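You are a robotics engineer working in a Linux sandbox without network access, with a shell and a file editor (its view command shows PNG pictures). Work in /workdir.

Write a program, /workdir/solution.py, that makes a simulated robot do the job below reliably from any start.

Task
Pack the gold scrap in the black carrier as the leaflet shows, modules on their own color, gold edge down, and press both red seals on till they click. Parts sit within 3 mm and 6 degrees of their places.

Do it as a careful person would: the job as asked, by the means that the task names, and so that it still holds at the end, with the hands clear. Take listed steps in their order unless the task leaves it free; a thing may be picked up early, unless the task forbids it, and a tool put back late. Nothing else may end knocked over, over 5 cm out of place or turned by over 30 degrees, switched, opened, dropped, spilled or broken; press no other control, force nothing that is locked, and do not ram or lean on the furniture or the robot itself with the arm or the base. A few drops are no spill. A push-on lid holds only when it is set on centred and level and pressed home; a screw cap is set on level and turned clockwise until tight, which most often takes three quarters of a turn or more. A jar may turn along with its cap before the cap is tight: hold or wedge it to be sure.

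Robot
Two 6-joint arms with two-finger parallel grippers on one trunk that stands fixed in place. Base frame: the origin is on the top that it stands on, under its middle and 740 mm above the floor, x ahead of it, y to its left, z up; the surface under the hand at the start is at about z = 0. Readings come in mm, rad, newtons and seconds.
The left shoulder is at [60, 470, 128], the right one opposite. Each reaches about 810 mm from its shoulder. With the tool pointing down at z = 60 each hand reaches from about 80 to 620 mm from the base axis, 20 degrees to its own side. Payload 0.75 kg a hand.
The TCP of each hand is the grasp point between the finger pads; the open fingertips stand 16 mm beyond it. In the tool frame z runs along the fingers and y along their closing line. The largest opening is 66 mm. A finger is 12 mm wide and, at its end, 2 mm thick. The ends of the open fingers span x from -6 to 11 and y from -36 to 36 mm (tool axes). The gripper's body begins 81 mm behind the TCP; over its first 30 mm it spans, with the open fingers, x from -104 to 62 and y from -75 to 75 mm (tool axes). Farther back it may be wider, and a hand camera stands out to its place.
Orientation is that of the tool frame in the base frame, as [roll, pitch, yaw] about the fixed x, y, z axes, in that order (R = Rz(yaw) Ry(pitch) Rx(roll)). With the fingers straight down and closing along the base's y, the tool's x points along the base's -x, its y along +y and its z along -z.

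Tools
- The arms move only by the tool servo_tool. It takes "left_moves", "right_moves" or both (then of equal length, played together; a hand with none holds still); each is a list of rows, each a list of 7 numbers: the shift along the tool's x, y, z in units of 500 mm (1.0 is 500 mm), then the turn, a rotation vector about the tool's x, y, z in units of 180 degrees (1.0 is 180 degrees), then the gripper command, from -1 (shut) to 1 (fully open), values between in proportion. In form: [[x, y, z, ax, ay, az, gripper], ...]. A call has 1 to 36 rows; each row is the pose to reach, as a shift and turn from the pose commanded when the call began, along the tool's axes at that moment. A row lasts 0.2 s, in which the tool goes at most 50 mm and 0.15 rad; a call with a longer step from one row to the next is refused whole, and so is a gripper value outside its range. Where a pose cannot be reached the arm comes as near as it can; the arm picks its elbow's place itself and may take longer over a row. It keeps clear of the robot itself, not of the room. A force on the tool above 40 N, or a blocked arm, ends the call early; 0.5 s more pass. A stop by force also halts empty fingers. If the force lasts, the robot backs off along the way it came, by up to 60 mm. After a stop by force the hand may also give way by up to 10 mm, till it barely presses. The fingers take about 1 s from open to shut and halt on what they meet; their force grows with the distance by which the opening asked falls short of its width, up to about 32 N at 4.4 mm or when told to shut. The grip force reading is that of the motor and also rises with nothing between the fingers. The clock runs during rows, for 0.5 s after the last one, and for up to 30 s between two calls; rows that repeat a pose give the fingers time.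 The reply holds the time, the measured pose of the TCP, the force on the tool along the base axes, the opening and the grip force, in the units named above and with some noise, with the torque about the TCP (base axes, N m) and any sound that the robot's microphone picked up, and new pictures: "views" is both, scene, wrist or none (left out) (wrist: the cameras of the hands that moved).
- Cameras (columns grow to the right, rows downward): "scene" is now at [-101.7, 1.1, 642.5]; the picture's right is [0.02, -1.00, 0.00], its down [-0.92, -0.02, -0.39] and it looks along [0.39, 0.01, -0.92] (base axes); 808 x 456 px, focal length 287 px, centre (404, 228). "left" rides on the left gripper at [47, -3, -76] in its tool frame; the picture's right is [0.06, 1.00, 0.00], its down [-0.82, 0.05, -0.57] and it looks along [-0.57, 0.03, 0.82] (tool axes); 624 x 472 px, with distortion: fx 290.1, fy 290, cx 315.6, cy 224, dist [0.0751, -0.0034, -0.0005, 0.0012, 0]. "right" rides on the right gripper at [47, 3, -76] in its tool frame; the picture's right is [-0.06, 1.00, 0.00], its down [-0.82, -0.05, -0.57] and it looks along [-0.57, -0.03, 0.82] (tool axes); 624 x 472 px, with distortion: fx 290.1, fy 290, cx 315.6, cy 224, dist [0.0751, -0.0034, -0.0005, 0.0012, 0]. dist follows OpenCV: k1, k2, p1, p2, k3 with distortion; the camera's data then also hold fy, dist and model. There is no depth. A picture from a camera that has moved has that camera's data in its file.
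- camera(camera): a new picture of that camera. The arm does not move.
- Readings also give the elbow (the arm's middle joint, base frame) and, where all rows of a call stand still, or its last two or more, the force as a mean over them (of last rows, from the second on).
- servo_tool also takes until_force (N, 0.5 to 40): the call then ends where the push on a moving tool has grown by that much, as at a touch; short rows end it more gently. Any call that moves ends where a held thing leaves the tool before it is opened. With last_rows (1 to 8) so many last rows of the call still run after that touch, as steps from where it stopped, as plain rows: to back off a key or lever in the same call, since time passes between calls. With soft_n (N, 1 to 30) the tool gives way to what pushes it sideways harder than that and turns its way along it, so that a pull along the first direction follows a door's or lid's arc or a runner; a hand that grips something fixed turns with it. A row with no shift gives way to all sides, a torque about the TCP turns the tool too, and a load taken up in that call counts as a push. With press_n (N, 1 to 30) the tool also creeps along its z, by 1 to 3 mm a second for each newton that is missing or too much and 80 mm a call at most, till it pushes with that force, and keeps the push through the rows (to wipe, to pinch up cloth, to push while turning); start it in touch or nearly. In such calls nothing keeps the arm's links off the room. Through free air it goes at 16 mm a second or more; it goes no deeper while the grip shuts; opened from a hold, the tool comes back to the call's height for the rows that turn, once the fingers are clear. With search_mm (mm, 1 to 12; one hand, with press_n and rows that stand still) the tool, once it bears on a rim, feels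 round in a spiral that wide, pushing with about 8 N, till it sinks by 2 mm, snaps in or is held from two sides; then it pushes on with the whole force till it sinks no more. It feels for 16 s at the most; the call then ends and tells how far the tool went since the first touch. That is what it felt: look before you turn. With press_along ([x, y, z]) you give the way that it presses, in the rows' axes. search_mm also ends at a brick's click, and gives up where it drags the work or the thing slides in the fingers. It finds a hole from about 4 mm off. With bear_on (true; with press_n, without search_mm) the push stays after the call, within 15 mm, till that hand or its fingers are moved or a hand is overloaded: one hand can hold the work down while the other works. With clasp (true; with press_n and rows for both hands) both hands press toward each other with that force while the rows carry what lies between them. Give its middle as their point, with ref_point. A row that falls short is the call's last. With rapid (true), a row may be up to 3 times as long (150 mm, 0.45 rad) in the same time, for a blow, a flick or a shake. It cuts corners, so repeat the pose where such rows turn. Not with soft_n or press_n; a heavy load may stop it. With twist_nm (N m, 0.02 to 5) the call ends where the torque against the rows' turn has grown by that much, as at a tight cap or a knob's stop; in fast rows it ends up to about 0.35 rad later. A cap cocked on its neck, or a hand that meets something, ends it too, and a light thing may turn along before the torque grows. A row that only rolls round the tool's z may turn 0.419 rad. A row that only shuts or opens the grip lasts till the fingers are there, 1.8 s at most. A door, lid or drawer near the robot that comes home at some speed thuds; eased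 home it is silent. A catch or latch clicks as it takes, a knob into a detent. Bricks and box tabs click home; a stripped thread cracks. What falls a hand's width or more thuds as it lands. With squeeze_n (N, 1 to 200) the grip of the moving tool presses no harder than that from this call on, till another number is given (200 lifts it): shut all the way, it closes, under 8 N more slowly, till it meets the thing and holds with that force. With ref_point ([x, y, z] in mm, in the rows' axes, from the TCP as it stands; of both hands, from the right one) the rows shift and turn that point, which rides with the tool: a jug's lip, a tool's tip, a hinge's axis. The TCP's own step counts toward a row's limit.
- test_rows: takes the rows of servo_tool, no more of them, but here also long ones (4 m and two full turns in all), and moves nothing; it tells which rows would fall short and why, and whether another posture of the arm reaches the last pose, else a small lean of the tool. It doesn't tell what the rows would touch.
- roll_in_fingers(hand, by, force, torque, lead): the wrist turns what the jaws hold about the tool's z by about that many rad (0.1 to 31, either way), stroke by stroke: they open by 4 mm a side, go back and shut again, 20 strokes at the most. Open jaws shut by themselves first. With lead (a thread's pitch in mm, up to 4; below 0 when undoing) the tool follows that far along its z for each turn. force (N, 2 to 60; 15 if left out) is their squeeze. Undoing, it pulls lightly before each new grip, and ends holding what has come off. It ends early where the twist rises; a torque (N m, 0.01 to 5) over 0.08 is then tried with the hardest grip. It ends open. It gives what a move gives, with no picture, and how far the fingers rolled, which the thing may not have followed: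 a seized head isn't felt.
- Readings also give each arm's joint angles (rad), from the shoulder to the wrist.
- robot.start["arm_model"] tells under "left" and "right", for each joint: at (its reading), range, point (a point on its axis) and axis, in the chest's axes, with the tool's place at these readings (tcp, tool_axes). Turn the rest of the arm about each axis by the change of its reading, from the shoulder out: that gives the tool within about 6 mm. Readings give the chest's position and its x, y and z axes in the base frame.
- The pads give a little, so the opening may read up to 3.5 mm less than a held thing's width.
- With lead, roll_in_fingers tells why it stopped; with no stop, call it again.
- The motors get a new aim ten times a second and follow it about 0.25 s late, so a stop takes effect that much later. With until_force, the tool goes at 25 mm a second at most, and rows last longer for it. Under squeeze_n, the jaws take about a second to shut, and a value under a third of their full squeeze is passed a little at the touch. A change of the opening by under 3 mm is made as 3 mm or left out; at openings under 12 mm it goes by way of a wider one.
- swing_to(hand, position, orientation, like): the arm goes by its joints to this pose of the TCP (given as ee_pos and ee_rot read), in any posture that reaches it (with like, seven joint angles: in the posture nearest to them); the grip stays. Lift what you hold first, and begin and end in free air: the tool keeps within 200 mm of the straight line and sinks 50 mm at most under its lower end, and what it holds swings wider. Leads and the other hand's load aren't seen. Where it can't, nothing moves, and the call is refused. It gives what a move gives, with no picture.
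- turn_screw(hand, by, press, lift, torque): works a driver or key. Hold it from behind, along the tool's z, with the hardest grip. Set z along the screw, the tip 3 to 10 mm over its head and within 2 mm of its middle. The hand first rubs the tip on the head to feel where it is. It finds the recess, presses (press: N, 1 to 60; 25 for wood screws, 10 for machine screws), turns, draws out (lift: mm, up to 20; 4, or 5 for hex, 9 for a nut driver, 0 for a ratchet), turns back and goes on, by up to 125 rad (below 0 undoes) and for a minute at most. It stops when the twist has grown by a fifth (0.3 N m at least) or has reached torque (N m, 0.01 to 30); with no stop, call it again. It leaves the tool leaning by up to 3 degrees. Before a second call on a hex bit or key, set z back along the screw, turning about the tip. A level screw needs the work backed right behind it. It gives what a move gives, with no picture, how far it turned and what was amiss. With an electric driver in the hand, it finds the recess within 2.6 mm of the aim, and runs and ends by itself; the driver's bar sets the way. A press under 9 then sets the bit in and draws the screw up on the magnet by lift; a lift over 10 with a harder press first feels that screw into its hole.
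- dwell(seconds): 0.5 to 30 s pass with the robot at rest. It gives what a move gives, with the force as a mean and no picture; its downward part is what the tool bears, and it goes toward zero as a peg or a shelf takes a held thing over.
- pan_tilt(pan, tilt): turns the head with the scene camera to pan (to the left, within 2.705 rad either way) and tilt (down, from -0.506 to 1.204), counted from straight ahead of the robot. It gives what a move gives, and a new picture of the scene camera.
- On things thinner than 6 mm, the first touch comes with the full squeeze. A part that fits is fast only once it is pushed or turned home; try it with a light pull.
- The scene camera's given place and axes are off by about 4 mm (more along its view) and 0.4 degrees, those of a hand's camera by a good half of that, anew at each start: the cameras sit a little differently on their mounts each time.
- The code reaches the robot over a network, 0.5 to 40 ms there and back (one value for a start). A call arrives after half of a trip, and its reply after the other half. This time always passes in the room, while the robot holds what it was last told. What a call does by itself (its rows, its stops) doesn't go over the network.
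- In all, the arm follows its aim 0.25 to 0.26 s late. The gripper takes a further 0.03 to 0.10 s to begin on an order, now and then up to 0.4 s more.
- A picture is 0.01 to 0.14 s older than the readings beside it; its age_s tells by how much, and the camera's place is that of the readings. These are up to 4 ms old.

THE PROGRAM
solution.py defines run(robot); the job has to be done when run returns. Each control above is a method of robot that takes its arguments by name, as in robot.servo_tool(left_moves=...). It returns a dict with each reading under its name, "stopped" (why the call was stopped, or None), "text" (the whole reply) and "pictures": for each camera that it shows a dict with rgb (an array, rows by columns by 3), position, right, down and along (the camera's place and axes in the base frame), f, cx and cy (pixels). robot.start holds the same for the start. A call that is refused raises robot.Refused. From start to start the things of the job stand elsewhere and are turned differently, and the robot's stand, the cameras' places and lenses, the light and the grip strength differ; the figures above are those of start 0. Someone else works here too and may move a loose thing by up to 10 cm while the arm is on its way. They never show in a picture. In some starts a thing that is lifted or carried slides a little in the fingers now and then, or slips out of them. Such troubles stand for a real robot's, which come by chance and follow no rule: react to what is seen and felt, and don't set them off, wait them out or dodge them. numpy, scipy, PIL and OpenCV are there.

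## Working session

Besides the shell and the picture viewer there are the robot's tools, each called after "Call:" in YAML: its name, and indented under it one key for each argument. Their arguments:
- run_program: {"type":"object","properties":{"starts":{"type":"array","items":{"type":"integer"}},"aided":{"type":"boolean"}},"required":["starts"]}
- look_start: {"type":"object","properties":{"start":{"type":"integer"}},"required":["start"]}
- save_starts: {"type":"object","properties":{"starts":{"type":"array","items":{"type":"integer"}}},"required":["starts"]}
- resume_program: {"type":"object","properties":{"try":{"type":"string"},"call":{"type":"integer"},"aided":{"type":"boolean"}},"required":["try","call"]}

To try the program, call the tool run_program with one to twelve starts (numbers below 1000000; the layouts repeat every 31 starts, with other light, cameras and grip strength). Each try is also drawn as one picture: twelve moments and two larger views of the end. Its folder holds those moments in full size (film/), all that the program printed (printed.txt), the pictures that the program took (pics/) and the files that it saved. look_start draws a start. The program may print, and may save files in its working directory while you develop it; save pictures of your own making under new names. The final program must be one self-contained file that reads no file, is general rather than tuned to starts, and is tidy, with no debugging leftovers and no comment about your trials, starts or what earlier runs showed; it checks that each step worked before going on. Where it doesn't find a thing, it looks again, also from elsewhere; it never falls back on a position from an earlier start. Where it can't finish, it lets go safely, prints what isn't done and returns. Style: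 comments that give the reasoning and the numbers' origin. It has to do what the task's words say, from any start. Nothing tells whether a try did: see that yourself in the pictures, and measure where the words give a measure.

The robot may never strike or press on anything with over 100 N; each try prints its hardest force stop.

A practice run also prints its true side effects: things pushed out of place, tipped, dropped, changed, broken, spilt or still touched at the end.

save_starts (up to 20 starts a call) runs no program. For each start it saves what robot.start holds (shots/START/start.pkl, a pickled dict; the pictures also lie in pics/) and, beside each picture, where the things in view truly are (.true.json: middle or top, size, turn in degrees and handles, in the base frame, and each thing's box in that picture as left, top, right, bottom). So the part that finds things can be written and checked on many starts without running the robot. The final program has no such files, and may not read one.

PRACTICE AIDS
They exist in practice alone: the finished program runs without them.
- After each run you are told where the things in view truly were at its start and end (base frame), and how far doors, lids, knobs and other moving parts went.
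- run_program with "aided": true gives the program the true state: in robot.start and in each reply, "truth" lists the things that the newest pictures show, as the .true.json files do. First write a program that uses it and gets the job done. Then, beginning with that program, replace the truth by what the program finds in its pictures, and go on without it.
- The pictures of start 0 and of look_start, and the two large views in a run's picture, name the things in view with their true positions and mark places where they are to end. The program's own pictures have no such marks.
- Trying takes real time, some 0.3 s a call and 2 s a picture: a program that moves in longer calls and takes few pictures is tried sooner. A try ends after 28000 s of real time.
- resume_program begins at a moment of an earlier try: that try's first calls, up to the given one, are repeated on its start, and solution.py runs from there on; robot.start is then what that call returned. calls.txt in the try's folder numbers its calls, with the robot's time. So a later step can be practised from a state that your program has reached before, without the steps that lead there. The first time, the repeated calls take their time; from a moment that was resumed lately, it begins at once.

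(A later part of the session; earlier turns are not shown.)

```bash
cd /workdir && ls && wc -l src/*.py dev/*.py && cat build.sh && cat src/s1_math.py src/s2_shapes.py
```

```text
__pycache__
build.sh
dev
layouts.txt
pics
runs
shots
solution.py
src
src_013
src_017
src_018
src_019
start0
v
   132 src/s1_math.py
   278 src/s2_shapes.py
   372 src/s3_vision.py
   143 src/s3b_hunt.py
   217 src/s4_arms.py
   356 src/s5_cell.py
   173 src/s6_plan.py
   447 src/s7_job.py
    78 dev/base.py
    16 dev/car1.py
    33 dev/car2.py
    14 dev/car3.py
    27 dev/col.py
    94 dev/debug.py
    34 dev/drop.py
   113 dev/e1.py
    14 dev/e10.py
    18 dev/e11.py
   274 dev/e12.py
   265 dev/e13.py
    18 dev/e14.py
   134 dev/e15.py
    11 dev/e16.py
    31 dev/e17.py
    89 dev/e18.py
   132 dev/e19.py
   201 dev/e2.py
   182 dev/e20.py
   145 dev/e3.py
    17 dev/e4.py
    20 dev/e5.py
    62 dev/e6.py
    13 dev/e7.py
   197 dev/e8.py
    11 dev/e9.py
     4 dev/ed.py
    77 dev/fing.py
   118 dev/fit0.py
    33 dev/fr.py
     5 dev/fr2.py
    23 dev/fr3.py
    17 dev/fr4.py
    11 dev/fr5.py
    39 dev/geo.py
    34 dev/geo2.py
    27 dev/geo3.py
    37 dev/h1.py
    32 dev/h2.py
    34 dev/idx.py
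    27 dev/k1.py
    31 dev/kin.py
    15 dev/leaf.py
    35 dev/lib.py
    35 dev/lib_old.py
    16 dev/m2.py
    17 dev/m3.py
    27 dev/m4.py
    11 dev/ov.py
     3 dev/t.py
    27 dev/t1.py
    12 dev/t10.py
     4 dev/t11.py
    10 dev/t12.py
     7 dev/t13.py
     7 dev/t14.py
    16 dev/t15.py
    10 dev/t16.py
    18 dev/t17.py
     9 dev/t18.py
    19 dev/t19.py
    14 dev/t1b.py
    14 dev/t1c.py
    23 dev/t2.py
    10 dev/t20.py
    11 dev/t21.py
    33 dev/t22.py
    15 dev/t23.py
    26 dev/t24.py
    25 dev/t25.py
    24 dev/t26.py
    37 dev/t3.py
    11 dev/t4.py
    18 dev/t5.py
     9 dev/t6.py
    14 dev/t7.py
    15 dev/t8.py
     7 dev/t9.py
    33 dev/vw.py
    16 dev/z1.py
    11 dev/zc.py
  5574 total
#!/bin/sh
cd /workdir; cat src/s[0-9]*.py > solution.py
[ "$1" = final ] || cat dev/debug.py $1 >> solution.py
python3 -m py_compile solution.py && wc -l solution.py
"""Pack the gold scrap: modules, chips, keeper bar, lid and seals, in the leaflet's order.

The arms' readings are off by millimetres and degrees while the seats leave
about 1 mm of play, so nothing is placed by the readings alone.  Edge models of
the things are fitted to every picture, and one Kalman filter estimates both
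where the things are and how far each joint's reading is off.

Units are mm, rad and N.  A pose is a 4x4 matrix.
"""
import contextlib
import copy
import functools
import itertools
import re

import cv2
import numpy as np
from scipy.ndimage import gaussian_filter, gaussian_filter1d, maximum_filter
from scipy.spatial.distance import cdist
from scipy.spatial.transform import Rotation

# ----------------------------------------------------------------------------
# Poses
# ----------------------------------------------------------------------------
EYE = np.eye(4)
UP = np.array([0.0, 0, 1])
DEG = np.pi / 180
CUBE = np.array(list(itertools.product((-1, 1), repeat=3)))


def pose(rot=EYE[:3, :3], pos=(0, 0, 0)):
    T = np.eye(4)
    T[:3, :3], T[:3, 3] = rot, pos
    return T


def shift(x=0.0, y=0.0, z=0.0):
    return pose(pos=(x, y, z))


def turn(axis, angle):
    """A turn about the x (0), y (1) or z (2) axis."""
    T = np.eye(4)
    i, j = (axis + 1) % 3, (axis + 2) % 3
    T[i, i] = T[j, j] = np.cos(angle)
    T[j, i] = np.sin(angle)
    T[i, j] = -T[j, i]
    return T


def inv(T):
    return pose(T[:3, :3].T, -T[:3, :3].T @ T[:3, 3])


def apply(T, points):
    return np.asarray(points, float) @ T[:3, :3].T + T[:3, 3]


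def apply_each(poses, points):
    return np.einsum("nij,kj->nki", poses[:, :3, :3], points) + poses[:, None, :3, 3]


def turned_about(rotations, points, places):
    """The poses with these rotations that bring these points to these places."""
    poses = np.tile(EYE, (len(rotations), 1, 1))
    poses[:, :3, :3], poses[:, :3, 3] = rotations.as_matrix(), places - rotations.apply(np.array(points))
    return poses


def rotvec(T):
    sine = np.array([T[2, 1] - T[1, 2], T[0, 2] - T[2, 0], T[1, 0] - T[0, 1]]) / 2
    angle = np.arctan2(norm(sine), (T[0, 0] + T[1, 1] + T[2, 2] - 1) / 2)
    return sine / np.sinc(angle / np.pi) if angle < 3 else Rotation.from_matrix(T[:3, :3]).as_rotvec()


def nudged(T, d):
    """T shifted by d[:3] and turned by d[3:] about its own origin, both in its parent's axes."""
    return pose(cv2.Rodrigues(np.array(d[3:], float))[0] @ T[:3, :3], T[:3, 3] + d[:3])


def gap(A, B):
    """The nudge that takes B to A."""
    return np.r_[A[:3, 3] - B[:3, 3], rotvec(A[:3, :3] @ B[:3, :3].T)]


def raised(T, height):
    return shift(z=height) @ T


def flattened(T):
    """T set level on the table."""
    return shift(*T[:2, 3]) @ turn(2, np.arctan2(T[1, 0], T[0, 0]))


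def norm(v):
    return np.linalg.norm(v, axis=-1)


def unit(v):
    return v / (norm(v)[..., None] + 1e-12)


# ----------------------------------------------------------------------------
# Arm kinematics (link lengths and joint ranges as robot.start["arm_model"] gives them)
# ----------------------------------------------------------------------------
DOWN = turn(1, np.pi)               # fingers down, hand camera on the robot's side
UPPER_ARM = np.array([60.0, 0, 300])
FOREARM, HAND = 300.0, 199.74
JOINT_MIN = np.array([-3.0, -1.75, 0.45, -3.0, 0.25, -3.0])  # elbow and wrist are kept off
JOINT_MAX = np.array([3.0, 1.18, 3.05, 3.0, 2.15, 3.0])      # their singular, straight poses


def forward(shoulder, q):
    upper = turn(2, q[0]) @ turn(1, q[1])
    fore = upper @ shift(*UPPER_ARM) @ turn(1, q[2]) @ shift(z=FOREARM)
    return shift(*shoulder) @ fore @ turn(2, q[3]) @ turn(1, q[4]) @ turn(2, q[5]) @ shift(z=HAND)


def inverse(shoulder, T):
    """Elbow-up joint angles for a tool pose; out of reach, those of the stretched arm."""
    wrist = T[:3, 3] - T[:3, 2] * HAND - shoulder
    upper, bend = norm(UPPER_ARM), np.arctan2(UPPER_ARM[0], UPPER_ARM[2])
    elbow = np.arccos(np.clip((wrist @ wrist - upper ** 2 - FOREARM ** 2) / (2 * upper * FOREARM), -1, 1))
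    q0 = np.arctan2(wrist[1], wrist[0])
    q1 = (np.arctan2(norm(wrist[:2]), wrist[2]) - bend
          - np.arctan2(FOREARM * np.sin(elbow), upper + FOREARM * np.cos(elbow)))
    q2 = elbow + bend
    M = (turn(2, q0) @ turn(1, q1 + q2))[:3, :3].T @ T[:3, :3]
    return np.array([q0, q1, q2, np.arctan2(M[1, 2], M[0, 2]), np.arccos(np.clip(M[2, 2], -1, 1)),
                     np.arctan2(M[2, 1], -M[2, 0])])


# ----------------------------------------------------------------------------
# What the things look like (sizes measured in close-up pictures)
# ----------------------------------------------------------------------------
# A tint weighs log(R), log(G), log(B) so that it falls across a thing's edge, from inside to
# outside.  Weights that sum to zero do not respond to shading or to shadows.
DARK = np.array([-1, -1, -1]) / 3
LIGHT = -DARK
GREEN = np.array([-0.8, 1.0, -0.2])
BLUE = np.array([-0.8, -0.2, 1.0])
PURPLE = np.array([0.8, -1.4, 0.6])
GOLD = np.array([0.7, 0.3, -1.0])
GREY = np.array([-0.5, 0.2, 0.9])
PINK = np.array([0.8, -1.0, 0.2])
RED = np.array([1.0, -1.0, 0.0])
WHITE = np.array([-0.4, 0.0, 1.2])


def rectangle(x, y, half_x, half_y):
    return np.array([x, y]) + np.array([[1, -1], [1, 1], [-1, 1], [-1, -1]]) * [half_x, half_y]


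def circle(x, y, radius, sides=24):
    a = 2 * np.pi * np.arange(sides) / sides
    return np.array([x, y]) + radius / np.cos(np.pi / sides) ** 0.5 * np.c_[np.cos(a), np.sin(a)]


def rounded(z0, z1, radius, bottom=True):
    """The (inset, height) profile of a side whose edges are rounded off."""
    a = np.linspace(0, np.pi / 2, 4)
    low = [(radius * (1 - s), z0 + radius * (1 - c)) for s, c in zip(np.sin(a), np.cos(a))]
    high = [(radius * (1 - c), z1 - radius * (1 - s)) for s, c in zip(np.sin(a), np.cos(a))]
    return (low if bottom else [(0, z0)]) + high


class Shape:
    """Solid boxes, which hide and obstruct, and sample points along the edges that show."""

    def __init__(self, colour=None, anchor=(0, 0, 0), blob=0, extent=0, period=360, spread=0.1, contrast=0.3):
        # For searches: a patch of this colour, about blob wide, lies round the anchor.  The outline
        # reaches extent from there, repeats after period degrees and stands out by contrast.
        self.colour, self.anchor, self.blob, self.extent = colour, np.array(anchor, float), blob, extent
        self.period, self.spread, self.contrast = period, np.array([spread, spread, 0.3]), contrast
        self.boxes = np.zeros((0, 6))      # middle and half size
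        self.samples = np.zeros((0, 19))   # point, tangent, both faces' normals, outward, tint, line
        self.lines, self.core = 0, self.anchor[None]    # points in the coloured part of the body

    def box(self, x, y, half_x, half_y, z0, z1):
        self.boxes = np.vstack([self.boxes, [x, y, (z0 + z1) / 2, half_x, half_y, (z1 - z0) / 2]])

    def edge(self, a, b, normal_1, normal_2, out, tint, step, frame=EYE):
        """An edge shows where just one of its two faces is turned to the camera."""
        a, b = np.array(a, float), np.array(b, float)
        count = max(1, int(round(norm(b - a) / step)))
        points = a + ((np.arange(count) + 1) / (count + 1))[:, None] * (b - a)
        axes = np.array([unit(b - a), normal_1, normal_2, unit(np.array(out, float))]) @ frame[:3, :3].T
        rest = np.tile(np.r_[axes.ravel(), tint, self.lines], (count, 1))
        self.samples = np.vstack([self.samples, np.c_[apply(frame, points), rest]])

    def prism(self, corners, profile, tint, step=3.0, frame=EYE):
        """The outline of a convex body; with a profile of one point, of a flat patch."""
        profile = np.array(profile, float)
        rise = np.diff(profile, axis=0)
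        slopes = np.vstack([[0, -1], unit(np.c_[rise[:, 1], rise[:, 0]]), [0, 1]])
        along = unit(np.roll(corners, -1, 0) - corners)
        sides = np.c_[along[:, 1], -along[:, 0]]
        for i, side in enumerate(sides):
            a, b = corners[i], corners[(i + 1) % len(corners)]
            for (inset, z), below, above in zip(profile, slopes, slopes[1:]):
                n1, n2 = np.r_[side * below[0], below[1]], np.r_[side * above[0], above[1]]
                self.edge(np.r_[a - inset * side, z], np.r_[b - inset * side, z], n1, n2,
                          n1 + n2 + 1e-3 * np.r_[side, 0], tint, step, frame)
            if profile[-1, 1] - profile[0, 1] > 6 and (len(corners) > 4 or len(profile) == 2):
                n1, n2 = np.r_[sides[i - 1], 0], np.r_[side, 0]
                self.edge(np.r_[a, profile[0, 1]], np.r_[a, profile[-1, 1]], n1, n2, n1 + n2, tint, step, frame)
            self.lines += len(corners) == 4 or i % 6 == 5

    def patch(self, corners, z, tint, step=3.0, frame=EYE):
        self.prism(corners, [(0, z)], tint, step, frame)

    def surface(self, step=5.0):
        """Points all over the solid boxes, for clearance checks."""
        parts = []
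        for box in self.boxes:
            axes = [np.linspace(-1, 1, int(np.ceil(2 * h / step)) + 1) for h in box[3:]]
            grid = np.stack(np.meshgrid(*axes), -1).reshape(-1, 3)
            parts.append(box[:3] + grid[abs(grid).max(1) == 1] * box[3:])
        return np.vstack(parts)


# The carrier's frame: the origin under its middle, x toward the chips.
FLOOR = 8.0
SLOT_X = -100.0 + 20 * np.arange(6)     # three green stripes, then three blue ones
SLOT_TOP, SLOT_END = 26.0, 67.5
PAD_X = {"large chip": 48.0, "small chip": 99.0}
PAD_Y, PAD_TOP, GUIDE_TOP = 38.0, 13.45, 19.0
CHIP_HALF = {"large chip": 24.5, "small chip": 17.5}
BAR_X, HOLE_X, POST_TOP = -50.0, 63.0, 52.0
STUD_X, STUD_TOP, SEAL_SEAT = 152.0, 24.5, 13.2
MODULES = ("green module", "blue module")
MODULE_HALF, MODULE_HEIGHT, PITCH = 66.6, 30.0, 15.75    # its eight packages are PITCH apart
PINS, PLATE_TOP = 3.3, 7.1              # heights on a chip
BAR_HEIGHT, SEAL_HEIGHT, SEAL_RADIUS = 15.6, 17.0, 8.85
LID_TOP, HANDLE_TOP, TAB_TOP = 56.0, 74.0, 4.0
RACK_Y, RACK_FLOOR = -65.0 + 26 * np.arange(6), 8.0
PEDESTAL_TOP = 16.0                     # the chips wait on foam blocks
LEAFLET_LEAN = 30 * DEG
TABLE_X, TABLE_Y = (-80, 720), 720      # as far as either arm can work
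TABLE_MIDDLE = np.array([320.0, 0, 0])


# Each shape's colour, used to seed searches, is (log R/G, log B/G, log brightness) less the table's.
def carrier_shape():
    s = Shape((-0.10, 0.21, -0.76), (0, 0, FLOOR), 250, 190, 360, 0.06)
    s.box(0, 0, 168, 84, 0, FLOOR)
    s.prism(rectangle(0, 0, 168, 84), rounded(0, FLOOR, 2.0), DARK, 6)
    for i, x in enumerate(SLOT_X):
        s.patch(rectangle(x, 0, 6.05, 50), FLOOR, GREEN if i < 3 else BLUE, 4)
    for side in (-1, 1):
        s.box(BAR_X, side * 63.5, 62, 7.5, FLOOR, SLOT_TOP)
        s.box(BAR_X + side * HOLE_X, 0, 3, 3, FLOOR, POST_TOP)
        s.box(side * STUD_X, 0, 4, 4, FLOOR, STUD_TOP)
        for kind, tint in (("large chip", PURPLE), ("small chip", LIGHT)):
            x, half = PAD_X[kind], CHIP_HALF[kind]
            s.box(x, side * PAD_Y, half - 6, half - 6, FLOOR, PAD_TOP)
            s.patch(rectangle(x, side * PAD_Y, half - 6, half - 6), PAD_TOP, tint)
            for cx, cy in rectangle(x, side * PAD_Y, half - 1.25, half - 1.25):
                s.box(cx, cy, 4.75, 4.75, FLOOR, GUIDE_TOP)
    return s


def rack_shape():
    """The wooden rack with its modules in it."""
    s = Shape((0.05, -0.02, -0.7), (0, 0, RACK_FLOOR), 150, 105, 180, 0.1)
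    s.box(0, 0, 72, 79, 0, RACK_FLOOR)
    s.prism(rectangle(0, 0, 72, 79), [(0, 0), (0, RACK_FLOOR)], DARK, 8)
    for side in (-1, 1):
        s.box(side * 55, 0, 6, 79, RACK_FLOOR, 20)
    for y in RACK_Y:
        s.prism(rectangle(0, y, MODULE_HALF, 1.3), [(0, RACK_FLOOR), (0, RACK_FLOOR + MODULE_HEIGHT)], DARK, 8)
    return s


def module_shape(tint, colour):
    s = Shape(colour, (0, 0, MODULE_HEIGHT), 18, 67, 180, 0.22, 0.4)
    s.box(0, 0, MODULE_HALF, 0.65, 0, MODULE_HEIGHT)
    s.box(0, 0, MODULE_HALF - 6, 1.9, 8, 21)
    s.core = np.array([(x, 0, z) for x in np.linspace(-61, 61, 7) for z in (15, 26)])
    lit = (tint + LIGHT) / 2
    for end in (-1, 1):     # from above, only the rim's ends tell where along its length it is
        s.edge((end * MODULE_HALF, -0.6, MODULE_HEIGHT), (end * MODULE_HALF, 0.6, MODULE_HEIGHT),
               (-end * 0.5, 0, 0.87), (0, 0, 0), (end, 0, 0), tint, 0.4)
        s.lines += 1
    for side in (-1, 1):
        for end in (-1, 1):
            a, b = (0, side * 0.65, MODULE_HEIGHT), (end * MODULE_HALF, side * 0.65, MODULE_HEIGHT)
            s.edge(a, b, UP, (0, side, 0), (0, side, 0), tint, 4)
            s.edge(a, b, -UP, (0, side, 0), (0, side, 0), lit, 6)
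            s.lines += 1

        def mark(start, end, depth, out, tint, step):
            # The glossy face mirrors its surroundings when seen more than 60 degrees off its normal.
            s.edge((start[0], side * depth, start[1]), (end[0], side * depth, end[1]),
                   (0, side * 0.87, -0.5), (0, 0, 0), out, tint, step)

        for end in (-1, 1):
            mark((end * MODULE_HALF, 6), (end * MODULE_HALF, MODULE_HEIGHT), 0, (end, 0, 0), tint, 3)
            s.lines += 1
        mark((-64, 5.1), (64, 5.1), 0.7, UP, GOLD, 6)
        s.lines += 1
        for x in PITCH * np.arange(-3.5, 4):    # the black packages
            mark((x - 5.5, 21), (x + 5.5, 21), 0.65, -UP, lit, 11)
            mark((x - 5.5, 8), (x - 5.5, 21), 1.3, (1, 0, 0), lit, 13)
            mark((x + 5.5, 8), (x + 5.5, 21), 1.3, (-1, 0, 0), lit, 13)
        s.lines += 1
    return s


def chip_shape(half, tint, profile):
    s = Shape((0.13, -0.29, -0.40), (0, 0, 8), half, 1.4 * half, 90, 0.08, 0.2)
    s.box(0, 0, half, half, PINS, PLATE_TOP)
    s.box(0, 0, half - 2, half - 2, 0, PINS)
    s.prism(rectangle(0, 0, half, half), profile, tint)
    s.prism(rectangle(0, 0, 0.547 * half, 0.547 * half), [(0, PLATE_TOP), (0, 8)], GOLD, 2.5)
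    s.core = np.c_[np.vstack([[0, 0], rectangle(0, 0, 0.4 * half, 0.4 * half)]), np.full(5, 6)]
    pins = rectangle(0, 0, half - 2, half - 2)      # a plain gold block, which shows only from below
    for a, b in zip(pins, np.roll(pins, -1, 0)):
        s.edge(np.r_[a, 0], np.r_[b, 0], np.r_[-0.2 * unit(a + b), -1], (0, 0, 0), np.r_[a + b, 0], GOLD, 3)
        s.lines += 1
    return s


def bar_shape():
    s = Shape((0.52, 0.34, -0.40), (0, 0, BAR_HEIGHT), 100, 70, 180, 0.2)
    s.box(0, 0, 70, 7.9, 0, BAR_HEIGHT)
    s.prism(rectangle(0, 0, 70, 7.9), [(0, 0), (0, BAR_HEIGHT)], PINK)
    s.core = np.linspace((-66, 0, 8), (66, 0, 8), 9)
    for side in (-1, 1):
        s.patch(circle(side * HOLE_X, 0, 3.75, 12), BAR_HEIGHT, DARK)
    return s


def lid_shape(tabs):
    """The handle, the clear shell's top edges and the black tabs, which do not show against the carrier."""
    s = Shape((-0.04, 0.10, -0.35), (0, 0, LID_TOP), 170, 170, 180, 0.05)
    s.box(0, 0, 130, 76, 0, LID_TOP)
    s.box(0, 0, 35, 9, LID_TOP, HANDLE_TOP)
    s.prism(rectangle(0, 0, 34.7, 8.9), rounded(LID_TOP - 1.5, HANDLE_TOP, 3.0), DARK)
    corners = np.c_[rectangle(0, 0, 126.7, 75.4), np.full(4, LID_TOP - 0.3)]
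    for a, b in zip(corners, np.roll(corners, 1, 0)):
        side = unit((a + b) * (1, 1, 0))
        s.edge(a, b, side, UP, side + UP, DARK, 14)
        s.lines += 1
    for side in (-1, 1):
        s.box(side * 148, 0, 18, 16, 0, TAB_TOP)
        if tabs:
            s.prism(rectangle(side * 148, 0, 18, 16.1), [(0, 0), (0, TAB_TOP)], DARK)
    return s


def seal_shape():
    """A cap as high as it is wide: only the groove under its top tells which way it lies."""
    s = Shape((1.13, 0.07, -0.74), (0, 0, 0.7 * SEAL_HEIGHT), 20, 15, 1, 0.3, 0.7)
    s.box(0, 0, SEAL_RADIUS - 1, SEAL_RADIUS - 1, 0, SEAL_HEIGHT)
    rim = circle(0, 0, SEAL_RADIUS)
    s.prism(rim, [(0, 0), (0, SEAL_HEIGHT - 0.7), (0.7, SEAL_HEIGHT)], RED, 2.5)
    for a, b in zip(rim, np.roll(rim, -1, 0)):
        s.edge(np.r_[a, 12.9], np.r_[b, 12.9], np.r_[unit(a + b), 0], (0, 0, 0), UP, LIGHT, 2.5)
    s.lines += 1
    bore = circle(0, 0, 4.2, 12)
    for a, b in zip(bore, np.roll(bore, -1, 0)):
        s.edge(np.r_[a, 0], np.r_[b, 0], -UP, (0, 0, 0), np.r_[a + b, 0], DARK, 2)
    s.core = np.array([(0, 0, 4), (0, 0, 13)])
    return s


def leaflet_shape():
    """A board that leans back; the origin is the middle of its front edge on the table."""
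    s = Shape((-0.06, 0.13, 0.06), (15, 0, 30), 400, 230, 150, 0.05, 0.15)
    for z in range(0, 265, 15):
        front = (z + 5) * np.tan(LEAFLET_LEAN)
        s.box((front + 195) / 2, 0, (195 - front) / 2, 211, z, z + 15)
    face = turn(1, LEAFLET_LEAN - np.pi / 2)
    for side in (-1, 1):
        s.edge((0, side * 210, 0), (160, side * 210, 0), (0, 0, 1), (0, 0, -1), (0, side, 0), WHITE, 5, face)
        s.lines += 1
    s.edge((0, -210, 0), (0, 210, 0), (0, 0, 1), (0, 0, -1), (-1, 0, 0), WHITE, 10, face)
    return s


# One finger's outline as the hand camera sees it, in the tool frame with y from the finger's pad.
FINGER = np.array([[18.29, 24.11, -34.79], [7.95, 2.0, 16.0], [7.95, -0.05, 16.0], [-1.7, -0.1, 16.0],
                   [-28.52, 7.43, -57.33]])
TIP = np.array([3.0, 0, 16])            # the middle between the fingertips
OPEN = 66.0


def fingers_shape():
    """The open fingers' sharp edges: they tell how the hand camera really sits on its mount."""
    s = Shape()
    for side in (-1, 1):
        for a, b, out in (((16.8, 20.96, -27.5), (8.77, 3.72, 12.5), (1, 0, 1)),
                          ((7.9, -0.01, 16.0), (2.6, -0.08, 15.95), (0, -1, 0)),
                          ((-3.64, 0.46, 10.5), (-25.95, 6.71, -50.3), (0, -1, 0))):
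            a, b = (np.array([a, b]) + (0, OPEN / 2, 0)) * (1, side, 1)
            s.edge(a, b, (0, 0, 1), (0, 0, -1), np.multiply(out, (1, side, 1)), DARK, norm(b - a) / 20)
            s.lines += 1
    return s


SHAPES = {"carrier": carrier_shape(),
          "green module": module_shape(GREEN, (-0.55, -0.20, -0.9)),
          "blue module": module_shape(BLUE, (-0.35, 0.55, -0.8)),
          "large chip": chip_shape(CHIP_HALF["large chip"], PURPLE, [(0, PINS), (0, PLATE_TOP)]),
          "small chip": chip_shape(CHIP_HALF["small chip"], GREY, [(0, PLATE_TOP)]),    # its sides look black
          "bar": bar_shape(), "lid": lid_shape(True), "lid over carrier": lid_shape(False), "seal": seal_shape(),
          "rack": rack_shape(), "leaflet": leaflet_shape(), "fingers": fingers_shape()}
```

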